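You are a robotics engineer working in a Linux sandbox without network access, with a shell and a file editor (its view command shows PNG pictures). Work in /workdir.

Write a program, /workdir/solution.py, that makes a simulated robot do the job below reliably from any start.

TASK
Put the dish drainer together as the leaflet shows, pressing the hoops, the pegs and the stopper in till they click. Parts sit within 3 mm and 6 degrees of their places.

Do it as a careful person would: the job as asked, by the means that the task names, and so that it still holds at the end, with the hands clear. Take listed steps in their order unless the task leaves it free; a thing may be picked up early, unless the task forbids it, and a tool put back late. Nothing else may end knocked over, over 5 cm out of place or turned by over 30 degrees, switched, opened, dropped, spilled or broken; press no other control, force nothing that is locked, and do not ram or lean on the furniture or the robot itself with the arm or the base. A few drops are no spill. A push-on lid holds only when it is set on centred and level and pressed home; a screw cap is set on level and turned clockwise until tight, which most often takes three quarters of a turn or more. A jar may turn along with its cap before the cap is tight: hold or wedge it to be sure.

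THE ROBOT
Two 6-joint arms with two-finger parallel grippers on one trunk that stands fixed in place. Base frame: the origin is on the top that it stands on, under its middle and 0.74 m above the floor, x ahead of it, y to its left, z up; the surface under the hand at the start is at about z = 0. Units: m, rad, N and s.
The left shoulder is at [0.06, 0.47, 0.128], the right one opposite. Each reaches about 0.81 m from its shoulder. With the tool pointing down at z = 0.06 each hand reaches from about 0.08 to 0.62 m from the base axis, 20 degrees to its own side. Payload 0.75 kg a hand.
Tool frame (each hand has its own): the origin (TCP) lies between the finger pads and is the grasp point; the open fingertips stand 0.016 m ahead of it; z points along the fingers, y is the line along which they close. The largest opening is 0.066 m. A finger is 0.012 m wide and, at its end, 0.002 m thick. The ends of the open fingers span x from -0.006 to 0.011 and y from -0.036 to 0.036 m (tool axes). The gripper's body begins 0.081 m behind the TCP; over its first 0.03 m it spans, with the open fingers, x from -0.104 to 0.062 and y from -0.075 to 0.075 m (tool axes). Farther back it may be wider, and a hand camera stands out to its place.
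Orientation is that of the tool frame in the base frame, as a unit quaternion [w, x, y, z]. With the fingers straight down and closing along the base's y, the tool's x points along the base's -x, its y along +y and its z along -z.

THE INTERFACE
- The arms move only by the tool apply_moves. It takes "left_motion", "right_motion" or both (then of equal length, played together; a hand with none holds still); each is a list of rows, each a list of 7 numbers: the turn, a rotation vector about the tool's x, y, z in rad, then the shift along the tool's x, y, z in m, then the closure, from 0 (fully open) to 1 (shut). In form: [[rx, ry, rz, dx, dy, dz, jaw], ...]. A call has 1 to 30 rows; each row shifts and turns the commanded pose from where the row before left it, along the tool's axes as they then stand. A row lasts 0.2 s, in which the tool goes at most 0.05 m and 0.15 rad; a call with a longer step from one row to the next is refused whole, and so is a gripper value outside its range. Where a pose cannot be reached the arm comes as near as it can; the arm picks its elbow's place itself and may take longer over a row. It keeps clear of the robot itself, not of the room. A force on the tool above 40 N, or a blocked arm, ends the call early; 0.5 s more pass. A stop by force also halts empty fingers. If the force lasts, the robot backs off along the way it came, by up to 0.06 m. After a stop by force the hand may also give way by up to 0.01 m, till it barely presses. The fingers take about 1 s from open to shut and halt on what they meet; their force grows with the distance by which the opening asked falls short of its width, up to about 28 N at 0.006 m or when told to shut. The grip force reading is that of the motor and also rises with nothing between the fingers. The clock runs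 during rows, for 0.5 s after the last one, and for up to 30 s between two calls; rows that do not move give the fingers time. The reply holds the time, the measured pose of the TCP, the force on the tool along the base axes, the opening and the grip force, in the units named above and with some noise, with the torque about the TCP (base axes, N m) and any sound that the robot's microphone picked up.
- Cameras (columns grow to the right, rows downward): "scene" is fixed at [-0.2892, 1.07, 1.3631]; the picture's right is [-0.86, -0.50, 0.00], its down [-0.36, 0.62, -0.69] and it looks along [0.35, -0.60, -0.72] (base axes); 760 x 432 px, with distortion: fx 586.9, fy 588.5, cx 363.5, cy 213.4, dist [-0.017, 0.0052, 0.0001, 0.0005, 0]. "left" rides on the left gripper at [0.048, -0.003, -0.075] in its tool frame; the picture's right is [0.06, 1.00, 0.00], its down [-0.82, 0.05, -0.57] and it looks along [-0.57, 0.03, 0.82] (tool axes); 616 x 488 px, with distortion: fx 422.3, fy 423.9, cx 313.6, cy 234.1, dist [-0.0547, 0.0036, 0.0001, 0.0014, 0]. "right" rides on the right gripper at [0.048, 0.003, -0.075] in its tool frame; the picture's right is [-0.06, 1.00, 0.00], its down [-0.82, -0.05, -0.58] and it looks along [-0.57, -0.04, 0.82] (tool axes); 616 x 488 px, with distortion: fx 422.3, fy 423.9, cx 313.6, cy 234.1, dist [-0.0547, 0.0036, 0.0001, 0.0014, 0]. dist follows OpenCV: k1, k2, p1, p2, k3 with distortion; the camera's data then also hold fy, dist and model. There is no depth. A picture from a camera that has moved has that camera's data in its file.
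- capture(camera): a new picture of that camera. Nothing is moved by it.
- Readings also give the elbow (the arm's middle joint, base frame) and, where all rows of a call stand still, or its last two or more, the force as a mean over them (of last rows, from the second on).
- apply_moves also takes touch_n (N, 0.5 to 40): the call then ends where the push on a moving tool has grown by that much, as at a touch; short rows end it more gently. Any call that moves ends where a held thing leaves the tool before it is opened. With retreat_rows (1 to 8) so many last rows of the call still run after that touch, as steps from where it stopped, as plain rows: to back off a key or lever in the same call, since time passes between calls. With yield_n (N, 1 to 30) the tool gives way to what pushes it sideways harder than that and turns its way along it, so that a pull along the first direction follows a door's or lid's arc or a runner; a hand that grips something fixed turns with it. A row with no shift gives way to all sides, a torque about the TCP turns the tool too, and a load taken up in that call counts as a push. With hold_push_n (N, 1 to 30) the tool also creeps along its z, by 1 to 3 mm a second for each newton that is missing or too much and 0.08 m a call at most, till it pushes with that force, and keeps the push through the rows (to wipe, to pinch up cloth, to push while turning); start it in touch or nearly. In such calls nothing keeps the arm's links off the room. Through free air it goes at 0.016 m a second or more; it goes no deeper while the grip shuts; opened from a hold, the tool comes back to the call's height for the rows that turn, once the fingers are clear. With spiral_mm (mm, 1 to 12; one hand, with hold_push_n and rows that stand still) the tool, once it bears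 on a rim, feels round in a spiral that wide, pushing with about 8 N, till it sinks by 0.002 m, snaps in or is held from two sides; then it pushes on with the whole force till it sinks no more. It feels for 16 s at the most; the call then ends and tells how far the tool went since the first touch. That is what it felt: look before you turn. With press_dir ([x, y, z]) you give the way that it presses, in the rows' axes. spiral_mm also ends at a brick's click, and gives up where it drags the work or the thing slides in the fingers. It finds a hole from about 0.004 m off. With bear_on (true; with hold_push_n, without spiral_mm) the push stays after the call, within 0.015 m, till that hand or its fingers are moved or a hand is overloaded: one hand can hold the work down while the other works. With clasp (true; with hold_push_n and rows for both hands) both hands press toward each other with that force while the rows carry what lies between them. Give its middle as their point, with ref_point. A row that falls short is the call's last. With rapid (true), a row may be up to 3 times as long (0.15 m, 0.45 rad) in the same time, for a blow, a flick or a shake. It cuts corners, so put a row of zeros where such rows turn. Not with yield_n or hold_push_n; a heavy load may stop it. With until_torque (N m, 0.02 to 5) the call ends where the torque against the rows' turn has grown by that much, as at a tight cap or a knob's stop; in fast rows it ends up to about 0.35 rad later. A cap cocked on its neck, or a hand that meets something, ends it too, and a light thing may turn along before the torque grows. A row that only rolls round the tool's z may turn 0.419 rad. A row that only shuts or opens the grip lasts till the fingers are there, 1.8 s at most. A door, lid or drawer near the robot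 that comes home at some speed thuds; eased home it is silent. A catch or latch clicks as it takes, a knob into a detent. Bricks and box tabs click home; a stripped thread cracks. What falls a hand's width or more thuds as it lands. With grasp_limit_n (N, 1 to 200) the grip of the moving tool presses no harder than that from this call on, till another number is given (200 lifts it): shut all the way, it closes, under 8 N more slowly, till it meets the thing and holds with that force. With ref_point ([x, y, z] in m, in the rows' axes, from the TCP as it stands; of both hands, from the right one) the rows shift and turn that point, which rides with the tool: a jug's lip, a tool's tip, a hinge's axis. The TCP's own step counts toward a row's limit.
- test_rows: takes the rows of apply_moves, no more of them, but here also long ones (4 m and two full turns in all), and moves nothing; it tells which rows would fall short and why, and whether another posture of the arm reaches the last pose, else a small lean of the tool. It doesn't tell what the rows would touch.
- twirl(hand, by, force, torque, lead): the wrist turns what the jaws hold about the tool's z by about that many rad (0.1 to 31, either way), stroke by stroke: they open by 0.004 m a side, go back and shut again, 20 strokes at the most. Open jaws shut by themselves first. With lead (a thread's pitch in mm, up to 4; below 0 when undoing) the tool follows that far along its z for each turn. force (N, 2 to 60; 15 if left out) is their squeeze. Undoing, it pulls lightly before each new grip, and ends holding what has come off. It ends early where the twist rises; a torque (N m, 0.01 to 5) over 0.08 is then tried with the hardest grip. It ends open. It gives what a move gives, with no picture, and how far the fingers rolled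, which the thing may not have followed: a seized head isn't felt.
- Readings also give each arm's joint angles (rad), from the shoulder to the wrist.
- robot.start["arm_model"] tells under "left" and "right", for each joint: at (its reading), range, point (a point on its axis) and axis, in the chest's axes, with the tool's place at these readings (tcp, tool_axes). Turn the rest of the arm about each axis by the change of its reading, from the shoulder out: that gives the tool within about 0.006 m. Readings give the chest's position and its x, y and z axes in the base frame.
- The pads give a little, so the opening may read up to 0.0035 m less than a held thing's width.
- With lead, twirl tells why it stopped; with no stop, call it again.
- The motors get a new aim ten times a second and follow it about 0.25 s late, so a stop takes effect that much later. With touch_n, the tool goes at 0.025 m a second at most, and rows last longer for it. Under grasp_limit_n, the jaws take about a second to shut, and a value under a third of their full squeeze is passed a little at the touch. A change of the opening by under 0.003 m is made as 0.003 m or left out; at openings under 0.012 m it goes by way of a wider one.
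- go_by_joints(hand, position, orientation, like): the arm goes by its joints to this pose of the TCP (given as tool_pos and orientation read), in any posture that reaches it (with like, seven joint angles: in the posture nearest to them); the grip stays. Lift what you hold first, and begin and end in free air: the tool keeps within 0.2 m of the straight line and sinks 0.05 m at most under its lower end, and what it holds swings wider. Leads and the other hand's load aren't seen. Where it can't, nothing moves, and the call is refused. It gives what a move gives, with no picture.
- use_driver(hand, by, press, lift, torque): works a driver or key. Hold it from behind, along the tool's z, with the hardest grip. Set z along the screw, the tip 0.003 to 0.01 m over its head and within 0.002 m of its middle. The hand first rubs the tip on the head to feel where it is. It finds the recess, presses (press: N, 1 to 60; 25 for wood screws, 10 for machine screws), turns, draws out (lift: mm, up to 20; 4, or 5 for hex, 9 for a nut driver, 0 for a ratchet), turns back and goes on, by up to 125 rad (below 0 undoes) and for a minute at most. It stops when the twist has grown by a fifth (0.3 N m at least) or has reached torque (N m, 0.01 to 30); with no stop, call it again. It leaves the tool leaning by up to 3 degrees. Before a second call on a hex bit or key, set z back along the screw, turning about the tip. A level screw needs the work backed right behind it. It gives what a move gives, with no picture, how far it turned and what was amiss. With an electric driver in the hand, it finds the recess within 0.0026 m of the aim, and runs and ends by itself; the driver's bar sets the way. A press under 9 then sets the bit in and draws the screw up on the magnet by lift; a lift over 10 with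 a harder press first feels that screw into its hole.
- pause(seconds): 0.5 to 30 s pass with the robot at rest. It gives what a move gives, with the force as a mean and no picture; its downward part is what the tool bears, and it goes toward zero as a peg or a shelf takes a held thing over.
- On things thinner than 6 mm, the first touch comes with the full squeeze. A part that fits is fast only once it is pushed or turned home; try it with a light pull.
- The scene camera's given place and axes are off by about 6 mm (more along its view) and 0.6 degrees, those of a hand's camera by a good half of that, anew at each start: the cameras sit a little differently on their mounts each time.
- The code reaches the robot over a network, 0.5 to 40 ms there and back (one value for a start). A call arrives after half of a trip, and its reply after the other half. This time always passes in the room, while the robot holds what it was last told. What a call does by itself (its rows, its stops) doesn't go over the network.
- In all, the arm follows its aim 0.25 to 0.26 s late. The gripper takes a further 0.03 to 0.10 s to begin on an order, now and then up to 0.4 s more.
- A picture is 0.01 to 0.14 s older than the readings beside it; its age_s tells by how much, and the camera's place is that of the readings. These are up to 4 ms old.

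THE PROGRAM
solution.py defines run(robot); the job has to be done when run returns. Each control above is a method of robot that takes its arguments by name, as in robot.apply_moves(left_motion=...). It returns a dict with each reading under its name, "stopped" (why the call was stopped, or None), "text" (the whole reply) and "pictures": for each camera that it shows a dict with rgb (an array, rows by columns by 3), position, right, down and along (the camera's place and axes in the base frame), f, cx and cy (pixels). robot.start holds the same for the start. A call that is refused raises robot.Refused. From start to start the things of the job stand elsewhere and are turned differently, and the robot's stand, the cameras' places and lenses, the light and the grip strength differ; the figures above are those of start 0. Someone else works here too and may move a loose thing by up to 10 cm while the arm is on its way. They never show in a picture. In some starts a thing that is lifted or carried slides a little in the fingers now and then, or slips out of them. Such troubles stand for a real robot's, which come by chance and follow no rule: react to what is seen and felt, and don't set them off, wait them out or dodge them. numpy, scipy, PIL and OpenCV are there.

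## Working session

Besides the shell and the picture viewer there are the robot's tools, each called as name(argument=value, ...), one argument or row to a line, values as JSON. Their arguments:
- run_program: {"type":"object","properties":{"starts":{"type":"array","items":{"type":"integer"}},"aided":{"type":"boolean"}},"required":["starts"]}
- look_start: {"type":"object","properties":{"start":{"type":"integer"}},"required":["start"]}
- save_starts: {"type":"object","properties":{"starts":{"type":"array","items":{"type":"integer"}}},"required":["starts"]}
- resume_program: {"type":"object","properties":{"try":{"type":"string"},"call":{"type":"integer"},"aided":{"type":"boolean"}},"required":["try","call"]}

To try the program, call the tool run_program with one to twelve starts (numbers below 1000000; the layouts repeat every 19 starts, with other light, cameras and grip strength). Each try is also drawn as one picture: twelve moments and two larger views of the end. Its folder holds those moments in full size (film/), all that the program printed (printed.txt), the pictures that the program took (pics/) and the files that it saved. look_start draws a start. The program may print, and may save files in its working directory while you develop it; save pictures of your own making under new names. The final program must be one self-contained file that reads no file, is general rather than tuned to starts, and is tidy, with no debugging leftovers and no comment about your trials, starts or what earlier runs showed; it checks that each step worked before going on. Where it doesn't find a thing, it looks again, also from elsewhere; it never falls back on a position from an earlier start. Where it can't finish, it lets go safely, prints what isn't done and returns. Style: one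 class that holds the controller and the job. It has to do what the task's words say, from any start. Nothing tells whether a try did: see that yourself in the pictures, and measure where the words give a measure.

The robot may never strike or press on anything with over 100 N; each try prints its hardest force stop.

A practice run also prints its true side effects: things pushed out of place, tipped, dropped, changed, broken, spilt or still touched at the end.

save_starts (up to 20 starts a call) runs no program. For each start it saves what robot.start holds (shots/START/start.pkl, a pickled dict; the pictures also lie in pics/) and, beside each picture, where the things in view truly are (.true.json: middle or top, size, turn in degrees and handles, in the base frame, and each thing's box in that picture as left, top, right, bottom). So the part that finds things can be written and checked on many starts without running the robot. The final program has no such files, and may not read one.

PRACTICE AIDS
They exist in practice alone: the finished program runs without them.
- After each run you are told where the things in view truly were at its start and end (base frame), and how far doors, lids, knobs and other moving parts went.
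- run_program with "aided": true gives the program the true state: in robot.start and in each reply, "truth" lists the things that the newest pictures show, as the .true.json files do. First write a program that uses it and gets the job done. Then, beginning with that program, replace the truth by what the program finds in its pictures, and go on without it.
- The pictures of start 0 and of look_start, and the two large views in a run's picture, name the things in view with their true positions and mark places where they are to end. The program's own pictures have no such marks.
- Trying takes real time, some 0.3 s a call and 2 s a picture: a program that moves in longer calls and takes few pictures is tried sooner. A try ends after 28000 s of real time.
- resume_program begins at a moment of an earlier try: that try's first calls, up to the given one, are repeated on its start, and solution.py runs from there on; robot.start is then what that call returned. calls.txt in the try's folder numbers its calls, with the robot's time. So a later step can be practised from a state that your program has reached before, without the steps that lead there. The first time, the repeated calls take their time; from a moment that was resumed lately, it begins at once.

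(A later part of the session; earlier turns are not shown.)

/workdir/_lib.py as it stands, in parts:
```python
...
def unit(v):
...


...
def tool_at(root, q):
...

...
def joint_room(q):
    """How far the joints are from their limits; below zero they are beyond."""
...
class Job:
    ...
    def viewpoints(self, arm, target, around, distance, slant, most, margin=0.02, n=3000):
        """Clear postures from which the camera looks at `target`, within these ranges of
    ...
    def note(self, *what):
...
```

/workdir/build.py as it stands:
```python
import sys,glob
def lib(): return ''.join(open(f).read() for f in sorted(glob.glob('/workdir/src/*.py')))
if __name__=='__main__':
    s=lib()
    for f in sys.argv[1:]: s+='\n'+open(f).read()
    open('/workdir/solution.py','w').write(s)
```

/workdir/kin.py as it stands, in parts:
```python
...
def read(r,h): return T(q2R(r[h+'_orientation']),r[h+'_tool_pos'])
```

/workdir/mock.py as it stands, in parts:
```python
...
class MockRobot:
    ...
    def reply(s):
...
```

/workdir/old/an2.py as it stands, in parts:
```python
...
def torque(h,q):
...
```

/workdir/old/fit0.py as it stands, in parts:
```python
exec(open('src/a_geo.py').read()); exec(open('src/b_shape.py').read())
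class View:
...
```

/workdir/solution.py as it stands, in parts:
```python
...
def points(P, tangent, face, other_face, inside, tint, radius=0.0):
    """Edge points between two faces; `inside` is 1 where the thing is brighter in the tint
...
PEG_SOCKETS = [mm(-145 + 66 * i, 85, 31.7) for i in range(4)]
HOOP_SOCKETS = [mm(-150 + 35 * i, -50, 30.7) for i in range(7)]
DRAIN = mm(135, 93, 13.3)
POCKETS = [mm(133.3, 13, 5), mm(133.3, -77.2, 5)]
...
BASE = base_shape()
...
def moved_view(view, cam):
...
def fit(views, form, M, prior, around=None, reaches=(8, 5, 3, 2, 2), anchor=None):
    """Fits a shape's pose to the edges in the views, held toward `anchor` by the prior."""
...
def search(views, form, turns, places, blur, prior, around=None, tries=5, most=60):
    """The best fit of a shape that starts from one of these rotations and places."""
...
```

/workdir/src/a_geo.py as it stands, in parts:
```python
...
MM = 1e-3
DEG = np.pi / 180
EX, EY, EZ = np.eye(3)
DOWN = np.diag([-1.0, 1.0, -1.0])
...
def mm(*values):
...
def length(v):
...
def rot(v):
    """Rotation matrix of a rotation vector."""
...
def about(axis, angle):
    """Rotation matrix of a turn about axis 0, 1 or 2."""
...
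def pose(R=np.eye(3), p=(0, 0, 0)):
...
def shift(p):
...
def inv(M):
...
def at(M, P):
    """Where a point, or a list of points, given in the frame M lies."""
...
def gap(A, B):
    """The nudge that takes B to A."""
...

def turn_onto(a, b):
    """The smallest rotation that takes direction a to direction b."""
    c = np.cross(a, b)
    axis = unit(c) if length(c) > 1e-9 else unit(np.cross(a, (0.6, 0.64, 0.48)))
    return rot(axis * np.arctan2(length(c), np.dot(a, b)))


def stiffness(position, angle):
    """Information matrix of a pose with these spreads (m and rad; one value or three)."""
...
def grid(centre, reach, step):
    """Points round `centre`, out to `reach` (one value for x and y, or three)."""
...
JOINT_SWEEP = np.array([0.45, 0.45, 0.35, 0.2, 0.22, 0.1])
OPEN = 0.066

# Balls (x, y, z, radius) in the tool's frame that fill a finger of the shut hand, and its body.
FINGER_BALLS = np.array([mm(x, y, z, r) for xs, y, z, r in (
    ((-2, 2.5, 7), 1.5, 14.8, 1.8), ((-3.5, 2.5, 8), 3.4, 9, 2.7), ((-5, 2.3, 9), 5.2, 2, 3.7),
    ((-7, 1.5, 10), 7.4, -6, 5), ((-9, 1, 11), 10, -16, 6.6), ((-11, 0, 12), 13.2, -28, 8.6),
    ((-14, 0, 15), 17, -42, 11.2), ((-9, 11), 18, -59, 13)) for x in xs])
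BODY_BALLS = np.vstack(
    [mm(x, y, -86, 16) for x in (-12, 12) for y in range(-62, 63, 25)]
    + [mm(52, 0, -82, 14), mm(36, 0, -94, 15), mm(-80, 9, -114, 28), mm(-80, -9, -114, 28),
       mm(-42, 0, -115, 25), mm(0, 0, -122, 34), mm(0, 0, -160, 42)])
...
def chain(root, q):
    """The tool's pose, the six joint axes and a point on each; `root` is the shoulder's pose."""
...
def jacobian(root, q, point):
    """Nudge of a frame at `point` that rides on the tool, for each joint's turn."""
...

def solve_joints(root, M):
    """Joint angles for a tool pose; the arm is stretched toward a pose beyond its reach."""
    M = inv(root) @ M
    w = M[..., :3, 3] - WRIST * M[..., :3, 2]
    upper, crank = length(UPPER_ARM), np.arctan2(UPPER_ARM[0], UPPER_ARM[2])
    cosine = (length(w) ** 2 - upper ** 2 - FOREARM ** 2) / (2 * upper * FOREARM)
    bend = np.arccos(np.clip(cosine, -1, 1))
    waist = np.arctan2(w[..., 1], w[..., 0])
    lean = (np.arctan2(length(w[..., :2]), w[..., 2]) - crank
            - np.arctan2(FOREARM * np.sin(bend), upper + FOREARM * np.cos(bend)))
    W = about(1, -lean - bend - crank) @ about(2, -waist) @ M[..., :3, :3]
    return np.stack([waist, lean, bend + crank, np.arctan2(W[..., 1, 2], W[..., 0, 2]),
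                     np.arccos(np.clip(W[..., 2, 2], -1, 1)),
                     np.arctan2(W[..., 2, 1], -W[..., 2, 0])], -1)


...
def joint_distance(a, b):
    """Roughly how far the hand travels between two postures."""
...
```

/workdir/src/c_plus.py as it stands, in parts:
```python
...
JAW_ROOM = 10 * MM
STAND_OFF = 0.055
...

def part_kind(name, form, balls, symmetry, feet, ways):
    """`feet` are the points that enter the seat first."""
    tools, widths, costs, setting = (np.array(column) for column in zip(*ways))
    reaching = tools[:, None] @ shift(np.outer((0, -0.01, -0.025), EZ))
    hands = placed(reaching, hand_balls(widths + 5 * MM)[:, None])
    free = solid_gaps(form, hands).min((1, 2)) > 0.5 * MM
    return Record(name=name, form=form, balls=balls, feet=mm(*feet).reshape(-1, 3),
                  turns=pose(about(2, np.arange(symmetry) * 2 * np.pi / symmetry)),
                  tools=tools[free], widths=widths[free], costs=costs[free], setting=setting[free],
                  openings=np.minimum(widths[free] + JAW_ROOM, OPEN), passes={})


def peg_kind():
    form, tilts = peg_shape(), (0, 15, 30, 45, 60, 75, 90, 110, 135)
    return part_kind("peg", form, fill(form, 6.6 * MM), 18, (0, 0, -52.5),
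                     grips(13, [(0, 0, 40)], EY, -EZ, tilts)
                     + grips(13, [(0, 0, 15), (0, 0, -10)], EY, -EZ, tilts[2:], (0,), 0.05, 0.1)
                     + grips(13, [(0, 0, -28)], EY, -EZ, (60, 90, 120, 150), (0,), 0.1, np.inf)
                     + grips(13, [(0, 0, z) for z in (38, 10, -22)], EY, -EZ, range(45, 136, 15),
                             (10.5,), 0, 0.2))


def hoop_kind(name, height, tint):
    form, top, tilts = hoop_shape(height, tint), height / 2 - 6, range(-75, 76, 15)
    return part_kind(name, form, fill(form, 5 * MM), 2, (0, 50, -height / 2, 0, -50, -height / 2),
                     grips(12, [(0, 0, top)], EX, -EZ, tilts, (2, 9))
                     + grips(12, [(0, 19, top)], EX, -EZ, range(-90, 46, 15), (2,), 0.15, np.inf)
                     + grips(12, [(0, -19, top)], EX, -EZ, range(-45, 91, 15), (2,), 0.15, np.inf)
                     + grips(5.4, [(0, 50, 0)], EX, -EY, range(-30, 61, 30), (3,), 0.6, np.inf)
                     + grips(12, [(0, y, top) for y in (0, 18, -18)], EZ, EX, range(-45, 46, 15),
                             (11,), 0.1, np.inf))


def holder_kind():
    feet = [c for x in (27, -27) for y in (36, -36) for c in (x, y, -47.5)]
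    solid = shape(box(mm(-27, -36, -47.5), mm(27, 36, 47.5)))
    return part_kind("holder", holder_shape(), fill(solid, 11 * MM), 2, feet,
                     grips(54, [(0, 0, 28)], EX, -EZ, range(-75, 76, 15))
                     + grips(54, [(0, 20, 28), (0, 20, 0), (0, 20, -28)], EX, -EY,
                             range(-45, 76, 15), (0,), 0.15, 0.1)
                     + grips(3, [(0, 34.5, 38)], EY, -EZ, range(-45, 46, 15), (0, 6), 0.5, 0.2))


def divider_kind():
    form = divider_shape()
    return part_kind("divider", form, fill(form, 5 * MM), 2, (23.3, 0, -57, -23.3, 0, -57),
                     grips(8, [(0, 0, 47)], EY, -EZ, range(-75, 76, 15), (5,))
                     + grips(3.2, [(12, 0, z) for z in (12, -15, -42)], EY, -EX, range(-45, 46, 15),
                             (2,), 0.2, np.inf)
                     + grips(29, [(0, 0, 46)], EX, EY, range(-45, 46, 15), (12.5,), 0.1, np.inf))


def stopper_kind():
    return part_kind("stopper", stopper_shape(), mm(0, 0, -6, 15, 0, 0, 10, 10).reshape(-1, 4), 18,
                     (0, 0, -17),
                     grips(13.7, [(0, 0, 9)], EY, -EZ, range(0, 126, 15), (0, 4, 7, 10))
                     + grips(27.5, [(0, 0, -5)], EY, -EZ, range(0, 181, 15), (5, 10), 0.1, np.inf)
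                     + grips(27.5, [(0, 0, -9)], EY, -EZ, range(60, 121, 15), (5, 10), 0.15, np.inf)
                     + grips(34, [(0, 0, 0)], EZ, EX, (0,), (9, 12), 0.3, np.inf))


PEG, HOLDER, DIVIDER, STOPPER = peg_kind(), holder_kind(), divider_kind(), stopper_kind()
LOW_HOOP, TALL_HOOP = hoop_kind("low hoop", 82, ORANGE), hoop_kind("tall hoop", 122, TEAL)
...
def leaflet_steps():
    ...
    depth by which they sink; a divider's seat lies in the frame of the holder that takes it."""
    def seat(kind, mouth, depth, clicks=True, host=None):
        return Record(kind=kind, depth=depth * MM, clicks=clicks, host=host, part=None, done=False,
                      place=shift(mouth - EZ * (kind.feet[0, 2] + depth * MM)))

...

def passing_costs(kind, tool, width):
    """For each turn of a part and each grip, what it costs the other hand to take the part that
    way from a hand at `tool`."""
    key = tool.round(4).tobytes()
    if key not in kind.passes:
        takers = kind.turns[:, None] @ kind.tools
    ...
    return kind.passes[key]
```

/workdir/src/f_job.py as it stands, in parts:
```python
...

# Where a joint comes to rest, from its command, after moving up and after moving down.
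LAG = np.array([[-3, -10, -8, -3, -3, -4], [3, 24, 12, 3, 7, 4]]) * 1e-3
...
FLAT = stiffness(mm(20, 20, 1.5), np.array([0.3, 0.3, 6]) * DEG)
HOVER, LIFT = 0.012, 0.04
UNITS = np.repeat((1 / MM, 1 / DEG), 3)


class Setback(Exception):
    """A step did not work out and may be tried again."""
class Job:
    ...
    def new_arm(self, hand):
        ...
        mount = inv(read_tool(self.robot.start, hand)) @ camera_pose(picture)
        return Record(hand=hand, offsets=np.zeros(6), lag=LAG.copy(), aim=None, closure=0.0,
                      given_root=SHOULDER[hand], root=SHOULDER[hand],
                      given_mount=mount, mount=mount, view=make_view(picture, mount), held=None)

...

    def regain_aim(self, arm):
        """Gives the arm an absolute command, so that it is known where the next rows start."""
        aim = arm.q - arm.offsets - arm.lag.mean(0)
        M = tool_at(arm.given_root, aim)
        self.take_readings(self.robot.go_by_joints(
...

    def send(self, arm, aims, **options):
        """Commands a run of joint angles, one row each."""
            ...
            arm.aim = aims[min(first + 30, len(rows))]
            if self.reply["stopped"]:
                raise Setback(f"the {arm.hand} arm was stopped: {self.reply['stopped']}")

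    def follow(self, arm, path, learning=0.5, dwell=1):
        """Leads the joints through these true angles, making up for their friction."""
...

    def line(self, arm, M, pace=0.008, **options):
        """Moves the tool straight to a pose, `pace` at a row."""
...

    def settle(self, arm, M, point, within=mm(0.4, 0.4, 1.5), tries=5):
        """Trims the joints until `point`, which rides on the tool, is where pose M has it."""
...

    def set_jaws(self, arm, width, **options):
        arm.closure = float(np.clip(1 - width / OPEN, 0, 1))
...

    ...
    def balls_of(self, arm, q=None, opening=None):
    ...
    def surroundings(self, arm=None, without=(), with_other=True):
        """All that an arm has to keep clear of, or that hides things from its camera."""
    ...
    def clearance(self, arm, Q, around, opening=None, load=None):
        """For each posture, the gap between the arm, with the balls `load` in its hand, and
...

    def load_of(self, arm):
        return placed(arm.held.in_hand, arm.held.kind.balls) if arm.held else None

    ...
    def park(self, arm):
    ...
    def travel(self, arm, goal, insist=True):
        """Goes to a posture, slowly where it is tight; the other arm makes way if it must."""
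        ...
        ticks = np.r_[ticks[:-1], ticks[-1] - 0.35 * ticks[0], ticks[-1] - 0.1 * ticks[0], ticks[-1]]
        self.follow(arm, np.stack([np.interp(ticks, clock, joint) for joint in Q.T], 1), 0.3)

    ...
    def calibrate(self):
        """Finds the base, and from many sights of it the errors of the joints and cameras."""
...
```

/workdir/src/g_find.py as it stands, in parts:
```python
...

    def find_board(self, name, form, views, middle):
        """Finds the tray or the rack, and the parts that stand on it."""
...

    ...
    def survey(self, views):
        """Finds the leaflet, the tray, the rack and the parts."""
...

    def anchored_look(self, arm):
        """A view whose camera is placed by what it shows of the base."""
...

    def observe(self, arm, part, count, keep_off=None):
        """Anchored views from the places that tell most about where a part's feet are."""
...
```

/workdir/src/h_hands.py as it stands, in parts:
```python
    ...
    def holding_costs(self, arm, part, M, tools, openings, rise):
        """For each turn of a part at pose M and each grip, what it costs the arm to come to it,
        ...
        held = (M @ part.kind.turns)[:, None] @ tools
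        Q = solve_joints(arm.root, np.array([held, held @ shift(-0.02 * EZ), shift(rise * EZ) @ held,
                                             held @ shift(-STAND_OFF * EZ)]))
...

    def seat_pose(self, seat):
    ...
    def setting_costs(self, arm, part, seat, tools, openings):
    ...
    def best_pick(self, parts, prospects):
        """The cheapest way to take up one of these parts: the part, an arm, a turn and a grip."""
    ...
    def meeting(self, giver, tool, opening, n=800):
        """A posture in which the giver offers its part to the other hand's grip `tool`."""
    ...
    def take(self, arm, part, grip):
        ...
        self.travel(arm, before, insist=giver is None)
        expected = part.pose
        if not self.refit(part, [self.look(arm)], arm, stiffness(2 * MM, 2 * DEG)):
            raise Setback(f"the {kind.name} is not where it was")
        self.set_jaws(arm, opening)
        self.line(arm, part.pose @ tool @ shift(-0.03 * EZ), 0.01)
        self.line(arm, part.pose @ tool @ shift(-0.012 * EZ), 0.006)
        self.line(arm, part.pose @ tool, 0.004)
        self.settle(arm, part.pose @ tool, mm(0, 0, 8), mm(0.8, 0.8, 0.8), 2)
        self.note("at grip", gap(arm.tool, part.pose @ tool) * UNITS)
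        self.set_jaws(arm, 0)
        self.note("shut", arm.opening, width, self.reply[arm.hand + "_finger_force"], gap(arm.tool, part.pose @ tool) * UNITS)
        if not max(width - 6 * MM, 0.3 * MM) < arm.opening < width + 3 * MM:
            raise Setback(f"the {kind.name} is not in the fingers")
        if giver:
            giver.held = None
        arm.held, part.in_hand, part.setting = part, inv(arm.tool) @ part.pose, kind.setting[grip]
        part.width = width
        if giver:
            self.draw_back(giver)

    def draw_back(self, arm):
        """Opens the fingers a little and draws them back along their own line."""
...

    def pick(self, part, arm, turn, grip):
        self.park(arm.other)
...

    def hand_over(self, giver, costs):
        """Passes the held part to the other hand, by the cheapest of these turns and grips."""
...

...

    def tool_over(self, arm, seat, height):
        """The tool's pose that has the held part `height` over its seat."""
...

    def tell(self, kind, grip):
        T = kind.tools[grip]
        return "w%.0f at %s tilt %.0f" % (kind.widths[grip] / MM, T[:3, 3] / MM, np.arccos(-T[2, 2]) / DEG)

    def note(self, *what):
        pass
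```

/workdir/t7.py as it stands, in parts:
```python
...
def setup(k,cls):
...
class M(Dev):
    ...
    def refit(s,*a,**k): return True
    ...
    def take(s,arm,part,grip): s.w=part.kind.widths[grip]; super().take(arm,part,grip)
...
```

View /workdir/v/a.png

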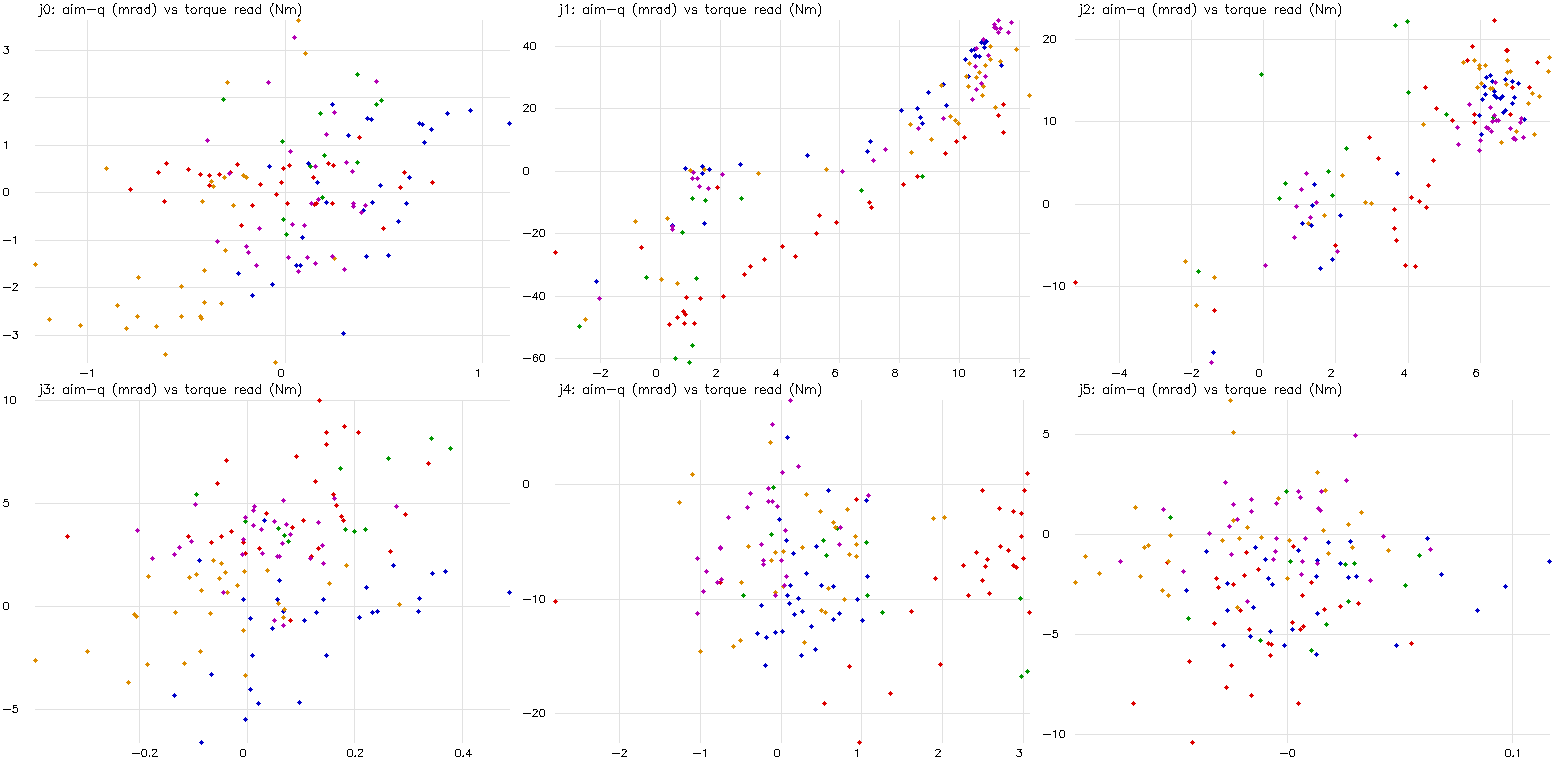

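```bash
cd /workdir && cp -r src old/src_ctx4 && python3 - <<'E'
import re
def sub(f,a,b,cnt=1):
    s=open(f).read(); assert a in s,(f,a); open(f,'w').write(s.replace(a,b,cnt))
def cut(f,a,b,new):
    s=open(f).read(); i=s.index(a); j=s.index(b,i); open(f,'w').write(s[:i]+new+s[j:])
sub('src/a_geo.py','''OPEN = 0.066
''','''OPEN = 0.066
SHOULDER_LIFT = np.eye(6)[1]

# Where a joint comes to rest, from its command, after its angle rose and after it fell; how
# that grows with the lever of the arm's weight; how much it varies; how it yields to a torque.
LAG = np.array([[-2.5, -7.8, -2.5, -1.6, -2.8, -4.4], [2, 10, 14, 2.5, 4.3, 3]]) * 1e-3
LAG_BY_LEVER = np.array([[0, 33, 0, 38, 30, 0], [0, 85, 0, 38, 30, 0]]) * 1e-3
SCATTER = np.array([0.6, 3, 2, 2.5, 2.5, 2.5]) * 1e-3
COMPLIANCE = np.array([4, 6, 3.5, 8, 6, 8]) * 1e-3
''')
sub('src/a_geo.py','''def solve_joints(root, M):''','''def rest_lags(root, q):
    """Where the joints come to rest, from their commands, after rising and after falling."""
    tool, axes, spots = chain(root, q)
    levers = tool[..., None, :3, 3] - spots
    levers[..., 1, :] -= (levers[..., 2, :] + levers[..., 3, :]) / 3
    return LAG + LAG_BY_LEVER * np.sum(np.cross(levers, -EZ) * axes, -1)[..., None, :]


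def surest_step(J, error, way):
    """The turns, of any few joints, that are likeliest to leave an error of less than one.
    A joint lands less surely when it turns against the way it last went."""
    subsets = np.array(list(itertools.product((0, 1), repeat=6))[1:])
    A = J * subsets[:, None]
    steps = np.linalg.solve(A.swapaxes(1, 2) @ A + 1e3 * np.eye(6), (error @ A)[..., None])[..., 0]
    scatter = SCATTER ** 2 * np.where(steps * way < 0, 2.5, 1) + (0.15 * steps) ** 2
    spread = np.eye(len(J)) / 3 + (A * scatter[:, None]) @ J.T
    left = error - steps @ J.T
    doubt = np.linalg.slogdet(spread)[1] + np.einsum("ni,nij,nj->n", left, np.linalg.inv(spread), left)
    return steps[doubt.argmin()]


def solve_joints(root, M):''')
f='src/f_job.py'
cut(f,'# Where a joint comes to rest','HOME =','')
sub(f,'''offsets=np.zeros(6), lag=LAG.copy(), aim=None, closure=0.0,
''','''offsets=np.zeros(6), lag=np.zeros((2, 6)), way=np.zeros(6),
                      aim=None, closure=0.0,
''')
sub(f,'''aim = arm.q - arm.offsets - arm.lag.mean(0)
''','''aim = self.slack_aim(arm)
''')
sub(f,'''    def regain_aim(self, arm):''','''    def lags(self, arm, q):
        return rest_lags(arm.root, q) + arm.lag

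    def slack_aim(self, arm):
        """The command under which the arm stays where it is without pushing."""
        return arm.q - arm.offsets - self.lags(arm, arm.q).mean(0)

    def regain_aim(self, arm):''')
sub(f,'''            if self.reply["stopped"]:
''','''            if self.reply["stopped"]:
                arm.aim = arm.q - arm.offsets
''')
cut(f,'    def follow(','    def line(','''    def follow(self, arm, path, learning=0.4):
        """Leads the joints through these true angles, making up for their friction."""
        lag, anchor, way, aims = arm.q - arm.offsets - arm.aim, arm.q, np.zeros(6), []
        for q, (risen, fallen) in zip(path, self.lags(arm, np.array(path))):
            moved = np.abs(q - anchor) > 0.4e-3
            way, anchor = np.where(moved, np.sign(q - anchor), way), np.where(moved, q, anchor)
            lag = np.select([way > 0, way < 0], [risen, fallen], lag.clip(risen - 0.006, fallen + 0.006))
            aims.append(q - arm.offsets - lag)
        shared = 0.5 * (np.abs(path[-1] - arm.q) > 0.02)
        self.send(arm, aims + aims[-1:])
        miss = np.clip(arm.q - path[-1], -0.012, 0.012)
        arm.lag += learning * miss * np.maximum([way > 0, way < 0], shared)
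        arm.lag = arm.lag.clip(-LAG_LEEWAY, LAG_LEEWAY)
        arm.way = np.where(way != 0, way, arm.way)

''')
sub(f,'HOVER, LIFT =','LAG_LEEWAY = np.array([0.01, 0.03, 0.02, 0.015, 0.015, 0.012])\nHOVER, LIFT =')
cut(f,'    def settle(','    def set_jaws(','''    def trim(self, arm, M, points, weights, tries):
        """Trims the joints until the points, which ride on the tool, are where pose M has them:
        until `weights` times their errors are under one. Tells whether they got there."""
        for left in range(tries, -1, -1):
            spots = at(arm.tool, points)
            errors, turn = (at(M, points) - spots) @ weights.T, gap(M, arm.tool)[3:] / (1.1 * DEG)
            self.note("trim", left, errors.ravel(), turn)
            if max(*length(errors[:, :2]), *np.abs(errors[:, 2]), length(turn)) < 1:
                return True
            if left:
                J, share = [jacobian(arm.root, arm.q, spot) for spot in spots], len(spots) ** -0.5
                step = surest_step(np.vstack([share * weights @ each[:3] for each in J] + [J[0][3:] / (1.1 * DEG)]),
                                   np.r_[share * errors.ravel(), turn], arm.way)
                self.note("step", step * 1e3)
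                self.follow(arm, [arm.q + 0.6 * step, arm.q + step], 0.5)
        return False

    def relax(self, arm):
        self.send(arm, np.linspace(arm.aim, self.slack_aim(arm), 4)[1:])

''')
sub(f,"for joint in Q.T], 1), 0.3)","for joint in Q.T], 1))")
E
grep -n "holding_costs\|settle\|refit" src/*.py
```

```text
src/g_find.py:120:    def refit(self, part, views, arm, prior, reaches=(10, 7, 5, 3, 2, 2)):
src/g_find.py:123:        self.note("refit", part.kind.name, found.hits, round(found.share, 2),
src/h_hands.py:4:    def holding_costs(self, arm, part, M, tools, openings, rise):
src/h_hands.py:26:        costs = self.holding_costs(arm, part, self.seat_pose(seat), tools, openings,
src/h_hands.py:46:            costs = (self.holding_costs(arm, part, part.pose, kind.tools, kind.openings, LIFT)
src/h_hands.py:90:        if not self.refit(part, [self.look(arm)], arm, stiffness(2 * MM, 2 * DEG)):
src/h_hands.py:96:        self.settle(arm, part.pose @ tool, mm(0, 0, 8), mm(0.8, 0.8, 0.8), 2)
```

```bash
cd /workdir && python3 - <<'E'
def sub(f,a,b,cnt=1):
    s=open(f).read(); assert a in s,(f,a); open(f,'w').write(s.replace(a,b,cnt))
def cut(f,a,b,new):
    s=open(f).read(); i=s.index(a); j=s.index(b,i) if b else len(s); open(f,'w').write(s[:i]+new+s[j:])
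f='src/c_plus.py'
sub(f,'''def part_kind(name, form, balls, symmetry, feet, ways):
    """`feet` are the points that enter the seat first."""''','''def part_kind(name, form, balls, symmetry, feet, tops, ways):
    """`feet` are the points that enter the seat first, `tops` those where it may be pressed."""''')
sub(f,'''feet=mm(*feet).reshape(-1, 3),
''','''feet=mm(*feet).reshape(-1, 3),
                  tops=mm(*tops).reshape(-1, 3),
''')
sub(f,"18, (0, 0, -52.5),","18, (0, 0, -52.5), (0, 0, 52.5),")
sub(f,"(0, 50, -height / 2, 0, -50, -height / 2),\n","(0, 50, -height / 2, 0, -50, -height / 2),\n                     [c for y in (0, 20, -20) for c in (0, y, height / 2)],\n")
sub(f,"2, feet,\n","2, feet, (),\n")
sub(f,"(23.3, 0, -57, -23.3, 0, -57),","(23.3, 0, -57, -23.3, 0, -57), (0, 0, 57),")
sub(f,"                     (0, 0, -17),\n","                     (0, 0, -17), (0, 0, 17),\n")
cut(f,"    def seat(kind, mouth","def passing_costs",'''    def seat(kind, mouth, depth, play, clicks=True, host=None):
        return Record(kind=kind, depth=depth * MM, play=play * MM, clicks=clicks, host=host,
                      place=shift(mouth - EZ * (kind.feet[0, 2] + depth * MM)),
                      part=None, home=False, done=False)

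    holders = [seat(HOLDER, floor + mm(0, 0, 31), 31, 0.8, False) for floor in POCKETS]
    return ([[seat(STOPPER, DRAIN, 10, 0.6)], [seat(PEG, top, 14, 0.6) for top in PEG_SOCKETS],
             [seat(LOW_HOOP, top, 14, 0.8) for top in HOOP_SOCKETS[3:]],
             [seat(TALL_HOOP, top, 14, 0.8) for top in HOOP_SOCKETS[:3]], holders,
             [seat(DIVIDER, mm(0, 0, 47.5), 92, 0.45, False, holder) for holder in holders]])


def fingertip_poses():
    """Poses of the shut hand that press down on the origin with the tips of its fingers."""
    leans = [(np.eye(3), (2.5, 0, 16))]
    for tilt, side in itertools.product((15, 30, 45), (1, -1)):
        leans += [(about(0, side * tilt * DEG), (2.5, side * 2, 16)),
                  (about(1, side * tilt * DEG), (2.5 - side * 5, 0, 16))]
    return np.concatenate([pose(about(2, np.arange(0, 360, 20) * DEG) @ DOWN @ R) @ shift(-mm(*tip))
                           for R, tip in leans])


FINGERTIPS = fingertip_poses()


''')
f='src/g_find.py'
cut(f,"    def refit(","    def refit(",'') if 0 else None
cut(f,"    def refit(",None,'''    def refit(self, part, views, arm, spread=(3 * MM, 3 * DEG)):
        """Fits a part's pose to the views of an arm, and tells whether the part was made out.
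        It may have slid or turned on what it lies on, or between the pads that hold it."""
        form, around, prior = part.kind.form, self.surroundings(arm, [part]), stiffness(*spread)
        holder = next((each for each in self.arms if each.held is part), None)
        found = fit(views, form, part.pose, prior, around, (10, 7, 5, 3, 2, 2))
        self.note("refit", part.kind.name, found.hits, round(found.share, 2), gap(found.pose, part.pose) * UNITS)
        if found.share < 0.66 and part.seat is None:
            plane = turn_onto(EZ, holder.tool[:3, 1] if holder else EZ)
            turns = rot(np.outer(np.arange(-48, 49, 6) * DEG, plane[:, 2])) @ part.pose[:3, :3]
            places = part.pose[:3, 3] + grid(np.zeros(3), 0.042 if holder else 0.03, 0.002) @ plane.T
            other = search(views, form, turns, places, 3, prior, around)
            self.note("  search", other.hits, round(other.share, 2), gap(other.pose, part.pose) * UNITS)
            if other.share > 0.7 and other.merit > 1.3 * found.merit:
                found = other
        if found.hits < 12 or found.share < 0.55:
            return False
        part.pose = found.pose
        if holder:
            part.in_hand = inv(holder.tool) @ part.pose
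        return True
''')
f='src/h_hands.py'
cut(f,"    def holding_costs(","        Q = solve_joints(arm.root, np.array([held",'''    def holding_costs(self, arm, part, held, openings, rise):
        """For rows of tool poses at a part, what it costs the arm to come to each, to be there
        and to `rise` from there."""
        around = self.surroundings(without=[part])
''')
sub(f,'''        costs = self.holding_costs(arm, part, self.seat_pose(seat), tools, openings,
                                   seat.depth + HOVER)
''','''        held = (self.seat_pose(seat) @ part.kind.turns)[:, None] @ tools
        costs = self.holding_costs(arm, part, held, openings, seat.depth + HOVER)
''')
sub(f,'''            costs = (self.holding_costs(arm, part, part.pose, kind.tools, kind.openings, LIFT)
''','''            held = (part.pose @ kind.turns)[:, None] @ kind.tools
            costs = (self.holding_costs(arm, part, held, kind.openings, LIFT)
''')
cut(f,"        expected = part.pose\n","        if giver:\n            giver.held",'''        expected = part.pose
        if not self.refit(part, [self.look(arm)], arm, (2 * MM, 2 * DEG)):
            if not giver:
                self.forget(part)
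            raise Setback(f"the {kind.name} is not where it was")
        if differ(part.pose, expected, 4 * MM, 8 * DEG):
            raise Setback(f"the {kind.name} has moved")
        self.set_jaws(arm, opening)
        goal = part.pose @ tool
        for back, pace in ((0.03, 0.01), (0.012, 0.006), (0, 0.004)):
            self.line(arm, goal @ shift(-back * EZ), pace)
        self.trim(arm, goal, mm(0, 0, 8)[None], goal[:3, :3].T / mm(1.2, 1.2, 1.2)[:, None], 4)
        self.note("at grip", gap(arm.tool, goal) * UNITS)
        self.set_jaws(arm, 0)
        self.note("shut", arm.opening, width, self.reply[arm.hand + "_finger_force"], gap(arm.tool, goal) * UNITS)
        if not max(width - 6 * MM, 0.3 * MM) < arm.opening < width + 3 * MM:
            self.draw_back(arm, max(width, arm.opening))
            if not giver:
                self.forget(part)
            raise Setback(f"the {kind.name} is not in the fingers")
''')
sub(f,"            self.draw_back(giver)\n","            self.draw_back(giver, giver.opening)\n")
cut(f,"    def draw_back(","    def pick(",'''    def draw_back(self, arm, width):
        """Opens the fingers a little wider than `width` and draws them back along their line."""
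        arm.held = None
        self.set_jaws(arm, width + JAW_ROOM + 2 * MM)
        self.line(arm, arm.tool @ shift(-STAND_OFF * EZ), 0.008)

''')
cut(f,"    def hand_over(","    def tool_over(",'''    def offer(self, giver, costs):
        """Holds the part out for the cheapest of these turns and grips of the other hand."""
        part, kind = giver.held, giver.held.kind
        for index in np.argsort(costs, axis=None)[:30]:
            turn, grip = np.unravel_index(index, costs.shape)
            if np.isinf(costs[turn, grip]):
                break
            posture = self.meeting(giver, kind.turns[turn] @ kind.tools[grip], kind.openings[grip])
            if posture is not None:
                self.note("pass", giver.other.hand, round(costs[turn, grip], 2), self.tell(kind, grip))
                part.in_hand = part.in_hand @ kind.turns[turn]
                self.travel(giver, posture)
                return grip
        raise Setback(f"the {kind.name} cannot be passed on")

    def measure_held(self, arm, count, keep_off=None, host=None):
        """Has the other hand's camera measure how the part sits in the fingers, against the
        `host` that is to take it, if any. Tells whether it sits about as was thought."""
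        part, expected = arm.held, arm.held.pose
        self.set_jaws(arm.other, OPEN if self.has_room(arm.other, OPEN) else arm.other.opening)
        views = self.observe(arm.other, part, count, keep_off)
        if host:
            self.refit(host, views, arm.other, (1.5 * MM, 0.7 * DEG))
            for view in views:
                self.anchor(view, host.kind.form, host.pose, self.surroundings(arm.other, [host]),
                            stiffness(0.5 * MM, 0.1 * DEG), 25)
        if not self.refit(part, views, arm.other):
            raise Setback(f"the {part.kind.name} does not show in the fingers")
        return not differ(part.pose, expected, 6 * MM, 10 * DEG)

    def bring(self, arm, seat, prospects):
        """Brings the held part over its seat, by way of the other hand if that is better."""
        part, kind = arm.held, arm.held.kind
        for _ in range(6):
            tool = inv(part.in_hand)
            setting = part.setting + self.setting_costs(
                arm, part, seat, tool[None], np.array([min(part.width + JAW_ROOM, OPEN)]))[:, 0]
            passing = passing_costs(kind, tool, part.width) + prospects[arm.other.hand]
            if np.isfinite(setting.min()) and setting.min() <= passing.min():
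                part.in_hand = part.in_hand @ inv(kind.turns[setting.argmin()])
                self.travel(arm, solve_joints(arm.root, self.tool_over(arm, seat, seat.depth + HOVER)))
                return arm
            grip = self.offer(arm, passing)
            if self.measure_held(arm, 2):
                arm = arm.other
                self.take(arm, part, grip)
        raise Setback(f"no grip on the {kind.name} reaches its seat")

''')
f='src/g_find.py'
cut(f,"    def anchored_look(","    def observe(",'''    def anchor(self, view, form, M, around, prior, least):
        """Places a view's camera by what it shows of a thing that is known to be at pose M."""
        found = fit([view], form, M, prior, around, (5, 3, 2, 2))
        self.note("anchor", found.hits, round(found.share, 2), gap(found.pose, M) * UNITS)
        if found.hits > least and found.share > 0.55:
            view.cam = M @ inv(found.pose) @ view.cam

    def anchored_look(self, arm):
        view = self.look(arm)
        self.anchor(view, BASE, self.base, self.surroundings(arm, ["base"]),
                    stiffness(1.5 * MM, 0.4 * DEG), 60)
        return view

''')
sub(f,"    def find_board(",'''    def forget(self, part):
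        self.parts = [other for other in self.parts if other is not part]
        self.last_seen = part.pose[:3, 3]

    def find_board(''')
sub('src/a_geo.py','def turn_onto(','''def differ(A, B, distance, angle):
    d = gap(A, B)
    return length(d[:3]) > distance or length(d[3:]) > angle


def turn_onto(''')
sub('src/f_job.py','    def load_of(','''    def has_room(self, arm, opening):
        return self.clearance(arm, arm.q[None], self.surroundings(arm), opening)[0] > 8 * MM

    def load_of(''')
f='src/h_hands.py'
cut(f,"    def tell(",None,'')
open('src/i_seat.py','w').write('''    # -------------------------------------------------------------- seating parts

    def push_of(self, arm):
        return self.reply[arm.hand + "_wrist_force"][2]

    def height_over(self, seat, part):
        """How high the part's feet are over their places."""
        return at(inv(self.seat_pose(seat)) @ part.pose, part.kind.feet.mean(0))[2] - part.kind.feet[0, 2]

    def line_up(self, arm, M, points, within):
        """Hovers so that the shoulder alone will lower the points to where pose M has them."""
        swing = jacobian(arm.root, arm.q, at(M, points.mean(0)))[:3, 1]
        swing /= swing[2]
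        hover = shift(5 * MM * swing) @ M
        self.line(arm, hover, 0.003)
        shear = np.eye(3) - np.outer(swing - EZ, EZ)
        self.trim(arm, hover, points, shear / np.array([[within], [within], [3 * MM]]), 12)

    def dip(self, arm, point, level):
        """Lowers a point of the tool by the shoulder alone, and tells whether it got down to
        `level` without meeting anything."""
        spot = at(arm.tool, point)
        start, lever = arm.q[1], -jacobian(arm.root, arm.q, spot)[2, 1]
        for beyond in mm(-4, 0, 3, 6, 9):
            q = np.where(SHOULDER_LIFT, start + (spot[2] - level + beyond) / lever, arm.q)
            self.follow(arm, np.linspace(arm.q, q, 4)[2:] if beyond < 0 else [q], 0)
            self.note("dip", (at(arm.tool, point)[2] - level) / MM, self.push_of(arm), self.tell_feet(arm))
            if at(arm.tool, point)[2] < level:
                return True
            if self.push_of(arm) > TOUCH + 3:
                break
        return False

    def press(self, arm, point, most, lowest):
        """Presses a point of the tool down, harder and harder up to the force `most`, while
        the other joints hold their angles against it. Tells whether a click was heard."""
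        start, lags = arm.q, self.lags(arm, arm.q)
        give = -COMPLIANCE * jacobian(arm.root, start, at(arm.tool, point))[2]
        rest = start - arm.offsets - np.where(SHOULDER_LIFT, lags[0], lags.mean(0))
        clicked = False
        for step in range(1, 26):
            rest -= 0.5 * (arm.q - start) * (1 - SHOULDER_LIFT)
            aim = rest + give * np.where(SHOULDER_LIFT, 2.2 * step, max(self.push_of(arm) - 2, 0))
            self.send(arm, [aim, aim])
            force = self.reply[arm.hand + "_wrist_force"]
            self.note("press", (at(arm.tool, point)[2] - lowest) / MM, np.array(force), (arm.q - start) * 1e3, arm.opening / MM, self.tell_feet(arm))
            if clicked:
                break
            clicked = "snap" in str(self.reply.get("heard"))
            if force[2] > most or length(force) > 36 or at(arm.tool, point)[2] < lowest:
                break
        self.relax(arm)
        return clicked

    def lower_into(self, arm, seat):
        """Lets the held part down into its seat, and tells whether it got to the bottom."""
        part = arm.held
        feet = at(part.in_hand, part.kind.feet)
        foot, bottom = feet.mean(0), at(self.seat_pose(seat), part.kind.feet.mean(0))[2]
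        self.line_up(arm, self.tool_over(arm, seat, seat.depth), feet, seat.play)
        if not self.dip(arm, foot, bottom + seat.depth - 3.5 * MM):
            return False
        for height in np.arange(self.height_over(seat, part) - 8 * MM, -7 * MM, -8 * MM):
            self.line(arm, self.tool_over(arm, seat, max(height, 1 * MM)), 0.003, learning=0.2)
            self.note("sink", self.push_of(arm), self.tell_feet(arm))
            if self.push_of(arm) > TOUCH + 3:
                break
        if self.height_over(seat, part) > 9 * MM:
            return False
        clicked = self.press(arm, foot, 21 if seat.clicks else TOUCH, bottom - 1.5 * MM)
        seat.home = clicked or not seat.clicks
        return clicked or self.height_over(seat, part) < (5 if seat.clicks else 2.5) * MM

    def insert(self, arm, seat):
        """Measures the held part over its seat, puts it in and lets go."""
        part = arm.held
        for attempt in range(8):
            M = self.tool_over(arm, seat, 0)
            ways = solve_joints(arm.root, np.array([M, M @ shift(-STAND_OFF * EZ)]))
            if attempt % 2 == 0 and not self.measure_held(arm, 3, self.balls_of(arm, ways).reshape(-1, 4),
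                                                          seat.host and seat.host.part):
                raise Setback(f"the {part.kind.name} has shifted in the fingers")
            if self.lower_into(arm, seat):
                seat.part, part.seat = part, seat
                part.pose = self.seat_pose(seat) @ shift(np.clip(self.height_over(seat, part), 0, 1) * EZ)
                return self.draw_back(arm, part.width)
            self.note("blocked", attempt)
            self.line(arm, shift((seat.depth + HOVER - self.height_over(seat, part)) * EZ) @ arm.tool, 0.005)
        raise Setback(f"the {part.kind.name} does not go into its seat")

    def press_home(self, seat):
        """Presses on a part with the tips of the shut fingers till it clicks."""
        part = seat.part
        for top in at(part.pose, part.kind.tops):
            tools = shift(top) @ FINGERTIPS
            tilts = np.arccos(-tools[:, 2, 2].clip(-1, 1))
            costs = np.array([self.holding_costs(arm, part, tools[None], 0 * tilts, HOVER)[0]
                              + 0.5 * joint_distance(solve_joints(arm.root, tools), arm.q)
                              for arm in self.arms]) + (tilts / (35 * DEG)) ** 2
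            if np.isinf(costs.min()):
                continue
            side, best = np.unravel_index(costs.argmin(), costs.shape)
            arm, M = self.arms[side], tools[best]
            tip = at(inv(M), top)
            self.note("fingertips", arm.hand, tilts[best] / DEG, top)
            self.set_jaws(arm, 0)
            self.travel(arm, solve_joints(arm.root, shift(0.016 * EZ) @ M))
            self.line_up(arm, M, tip[None], 1 * MM)
            seat.home = self.press(arm, tip, 33, top[2] - 7 * MM)
            self.line(arm, shift(0.03 * EZ) @ arm.tool, 0.006)
            if seat.home:
                return
        raise Setback(f"the {part.kind.name} does not click")

    def check(self, arm, seat):
        """Looks at a part that was put in, and tells whether it sits in its place. One that
        is not even near it counts as loose again."""
        part, views = seat.part, [self.anchored_look(arm)]
        for more in (0, 3):
            views += self.observe(arm, part, more) if more else []
            if seat.host:
                self.refit(seat.host.part, views, arm, (1 * MM, 0.5 * DEG))
            part.pose = self.seat_pose(seat)
            seen = self.refit(part, views, arm, (1.5 * MM, 2 * DEG))
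            self.note("check", seen, gap(part.pose, self.seat_pose(seat)) * UNITS)
            if seen and not differ(part.pose, self.seat_pose(seat), (2.7 if seat.home else 6) * MM, 5 * DEG):
                return
        seat.home = False
        if not seen or not seat.clicks or differ(part.pose, self.seat_pose(seat), 8 * MM, 6 * DEG):
            seat.part = part.seat = None
            if not seen:
                self.forget(part)
        raise Setback(f"the {part.kind.name} does not sit in its place")

    # -------------------------------------------------------------- the job as a whole

    def fetch(self, seat):
        """Brings a part over the seat and gives the arm that holds it."""
        arm = next((arm for arm in self.arms if arm.held), None)
        if arm:
            return self.bring(arm, seat, self.prospects(arm.held, seat))
        free = [part for part in self.parts if part.kind is seat.kind and part.seat is None]
        if not free:
            raise Setback(f"no {seat.kind.name} is to be seen")
        prospects = self.prospects(free[0], seat)
        part, arm, turn, grip = self.best_pick(free, prospects)
        self.pick(part, arm, turn, grip)
        return self.bring(arm, seat, prospects)

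    def fill(self, seat):
        watcher = self.left
        if seat.part is None:
            arm = self.fetch(seat)
            self.insert(arm, seat)
            watcher = arm.other
            self.check(watcher, seat)
        if not seat.home:
            self.press_home(seat)
            self.check(watcher, seat)
        seat.done = True

''')
sub('src/f_job.py','HOVER, LIFT = 0.012, 0.04\n','HOVER, LIFT = 0.012, 0.04\nTOUCH = 9.0\n')
open('src/z_dev.py','w').write('''    def tell(self, kind, grip):
        T = kind.tools[grip]
        return "w%.0f at %s tilt %.0f" % (kind.widths[grip] / MM, T[:3, 3] / MM, np.arccos(-T[2, 2]) / DEG)

    def tell_feet(self, arm):
        if not arm.held or not getattr(self, "now", None):
            return ""
        foot = shift(arm.held.kind.feet.mean(0))
        return gap(inv(self.seat_pose(self.now)) @ arm.held.pose @ foot, foot) * UNITS

    def note(self, *what):
        pass
''')
E
cat > dev/e5.py <<'E'
def exp(job):
    for arm in job.arms: job.regain_aim(arm)
    job.survey(job.calibrate())
    S=job.steps
    for seat in (S[0][0],S[1][3],S[1][0],S[2][0],S[2][1],S[3][2],S[4][0],S[5][0],S[4][1],S[5][1]):
        job.now=seat; job.tag=seat.kind.name
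        if seat.host and not seat.host.done: continue
        for i in range(3):
            try:
                print('=====',seat.kind.name); job.fill(seat); print('DONE',seat.kind.name,job.robot.n); break
            except Setback as e:
                print('SETBACK',e)
                if 'stopped' in str(e): return
                if 'no hand' in str(e) or 'to be seen' in str(e): break
        if any(a.held for a in job.arms): return
    for a in job.arms: job.park(a)
E
python3 build.py dev/rec.py dev/e5.py && python3 -m pyflakes solution.py; 
cat > t8.py <<'E'
from t7 import *
LAG_BY_LEVER*=0
class N(M):
    def note(s,*w):
        if w[0] in('pick','pass','fingertips','blocked','check'): print(s.robot.n,*w)
    def anchor(s,*a): pass
    def look(s,arm): return moved_view(arm.view,arm.tool@arm.mount)
    def press_home(s,seat):
        s.w=0
        try: super().press_home(seat)
        except Setback: seat.home=True
    def press(s,arm,*a):
        if arm.held: s.line(arm,s.tool_over(arm,s.now,0))
        return False
for k in map(int,sys.argv[1:]):
    job=setup(k,N); S=job.steps; t=time.time()
    for seat in (S[0][0],S[1][3],S[2][0],S[4][0],S[5][0]):
        job.now=seat; job.fill(seat); print('done',seat.kind.name,job.robot.n,time.time()-t)
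E
OMP_NUM_THREADS=1 python3 t8.py 1
```

```text
2 pick stopper right 2.47 w28 at [ 9.27  0.   -9.04] tilt 105
11 pass left 1.5 w14 at [ 1.5  0.  16. ] tilt 0
39 check True [0. 0. 0. 0. 0. 0.]
39 fingertips left 0.0 [ 0.13 -0.06  0.04]
43 check True [0. 0. 0. 0. 0. 0.]
done stopper 43 9.219590187072754
43 pick peg right 0.01 w13 at [ 1.5  0.  40. ] tilt 0
67 check True [0. 0. 0. 0. 0. 0.]
67 fingertips right 0.0 [ 0.21 -0.06  0.12]
71 check True [0. 0. 0. 0. 0. 0.]
done peg 71 16.037383317947388
71 pick low hoop left 0.11 w12 at [ 0.  -1.5 37. ] tilt 0
96 check True [0. 0. 0. 0. 0. 0.]
96 fingertips left 0.0 [0.32 0.07 0.1 ]
100 fingertips left 0.0 [0.32 0.05 0.1 ]
104 fingertips left 0.0 [0.32 0.09 0.1 ]
108 check True [0. 0. 0. 0. 0. 0.]
done low hoop 108 19.987067937850952
108 pick holder right 0.03 w54 at [ 0.  -1.5 28. ] tilt 0
133 check True [0. 0. 0. 0. 0. 0.]
done holder 133 21.148375511169434
133 pick divider right 0.27 w8 at [ 1.5  0.  52. ] tilt 0
166 check True [0. 0. 0. 0. 0. 0.]
done divider 166 22.314997911453247
python3.13: No module named pyflakes
```

```bash
cd /workdir && python3 - <<'E'
s=open('src/i_seat.py').read()
s=s.replace('''5 * DEG):
                return
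        seat.home = False''','''5 * DEG):
                if seat.home and seat.clicks:
                    part.pose = self.seat_pose(seat)
                return
        seat.home = False''')
open('src/i_seat.py','w').write(s)
s=open('dev/e5.py').read()
s=s.replace('''    S=job.steps
''','''    S=job.steps
    try: photo(job)
    except Setback as e: print('PHOTO',e)
''')
s+='''
def photo(job):
    A,B=job.right,job.left; job.tag='photo'; job.park(B)
    z=unit(np.array([0.35,1,-0.55])); x=unit(np.cross(np.cross(z,EZ),z))*-1
    q=solve_joints(A.root,pose(np.c_[x,np.cross(z,x),z],(0.33,0.04,0.17))); print('photo',q,joint_room(q))
    for side in (0,1):
        q[5]=0; job.travel(A,q); target=at(A.tool,mm(0,0,-90))
        around=job.surroundings(B); around.balls=np.vstack([around.balls,np.r_[target,0.125]])
        Q=job.viewpoints(B,target,around,(0.26,0.32),(0,100*DEG),400,0.01,12000)
        d=unit((tool_at(B.root,Q)@B.mount)[:,:3,3]-target)@A.tool[:3,2]
        i=np.argmin(abs(d-(0,0.8)[side])); print(len(Q),d[i]); job.travel(B,Q[i])
        for r in (-2.36,-1.57,-0.78,0,0.78,1.57,2.36) if side==0 else (-1.57,0,1.57):
            q[5]=r; job.travel(A,q,False); job.look(B)
        job.park(B)
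    job.park(A)
'''
open('dev/e5.py','w').write(s)
E
python3 build.py dev/rec.py dev/e5.py; cat > t9.py <<'E'
from t7 import *
LAG_BY_LEVER*=0
exec(open('dev/e5.py').read())
for k in (0,1,2):
    job=setup(k,M); photo(job)
E
OMP_NUM_THREADS=1 python3 t9.py
```

```text
photo [ 1.02  0.27  1.79  1.55  0.19 -1.65] -0.10842451929988947
400 0.000340883978649849
400 0.7998751460456563
photo [ 1.02  0.27  1.79  1.55  0.19 -1.65] -0.10842451929988947
400 0.0009323833446325733
400 0.7998751460456566
photo [ 1.02  0.27  1.79  1.55  0.19 -1.65] -0.10842451929988947
400 0.0008967266718161149
400 0.8032594666633955
```

```bash
cd /workdir && sed -i 's/\[0.35,1,-0.55\]/[0.0,1,-0.9]/; s/(0.33,0.04,0.17)/(0.33,0.04,0.2)/' dev/e5.py && python3 build.py dev/rec.py dev/e5.py; OMP_NUM_THREADS=1 python3 t9.py
```

```text
photo [ 0.93  0.34  1.42  0.69  0.78 -0.99] 0.4783343414396584
400 -0.0010733717477364457
400 0.80193911118434
photo [ 0.93  0.34  1.42  0.69  0.78 -0.99] 0.4783343414396584
400 -0.0014768308963307973
400 0.7829357671812891
photo [ 0.93  0.34  1.42  0.69  0.78 -0.99] 0.4783343414396584
400 0.001482387172209836
400 0.8042014403786898
```

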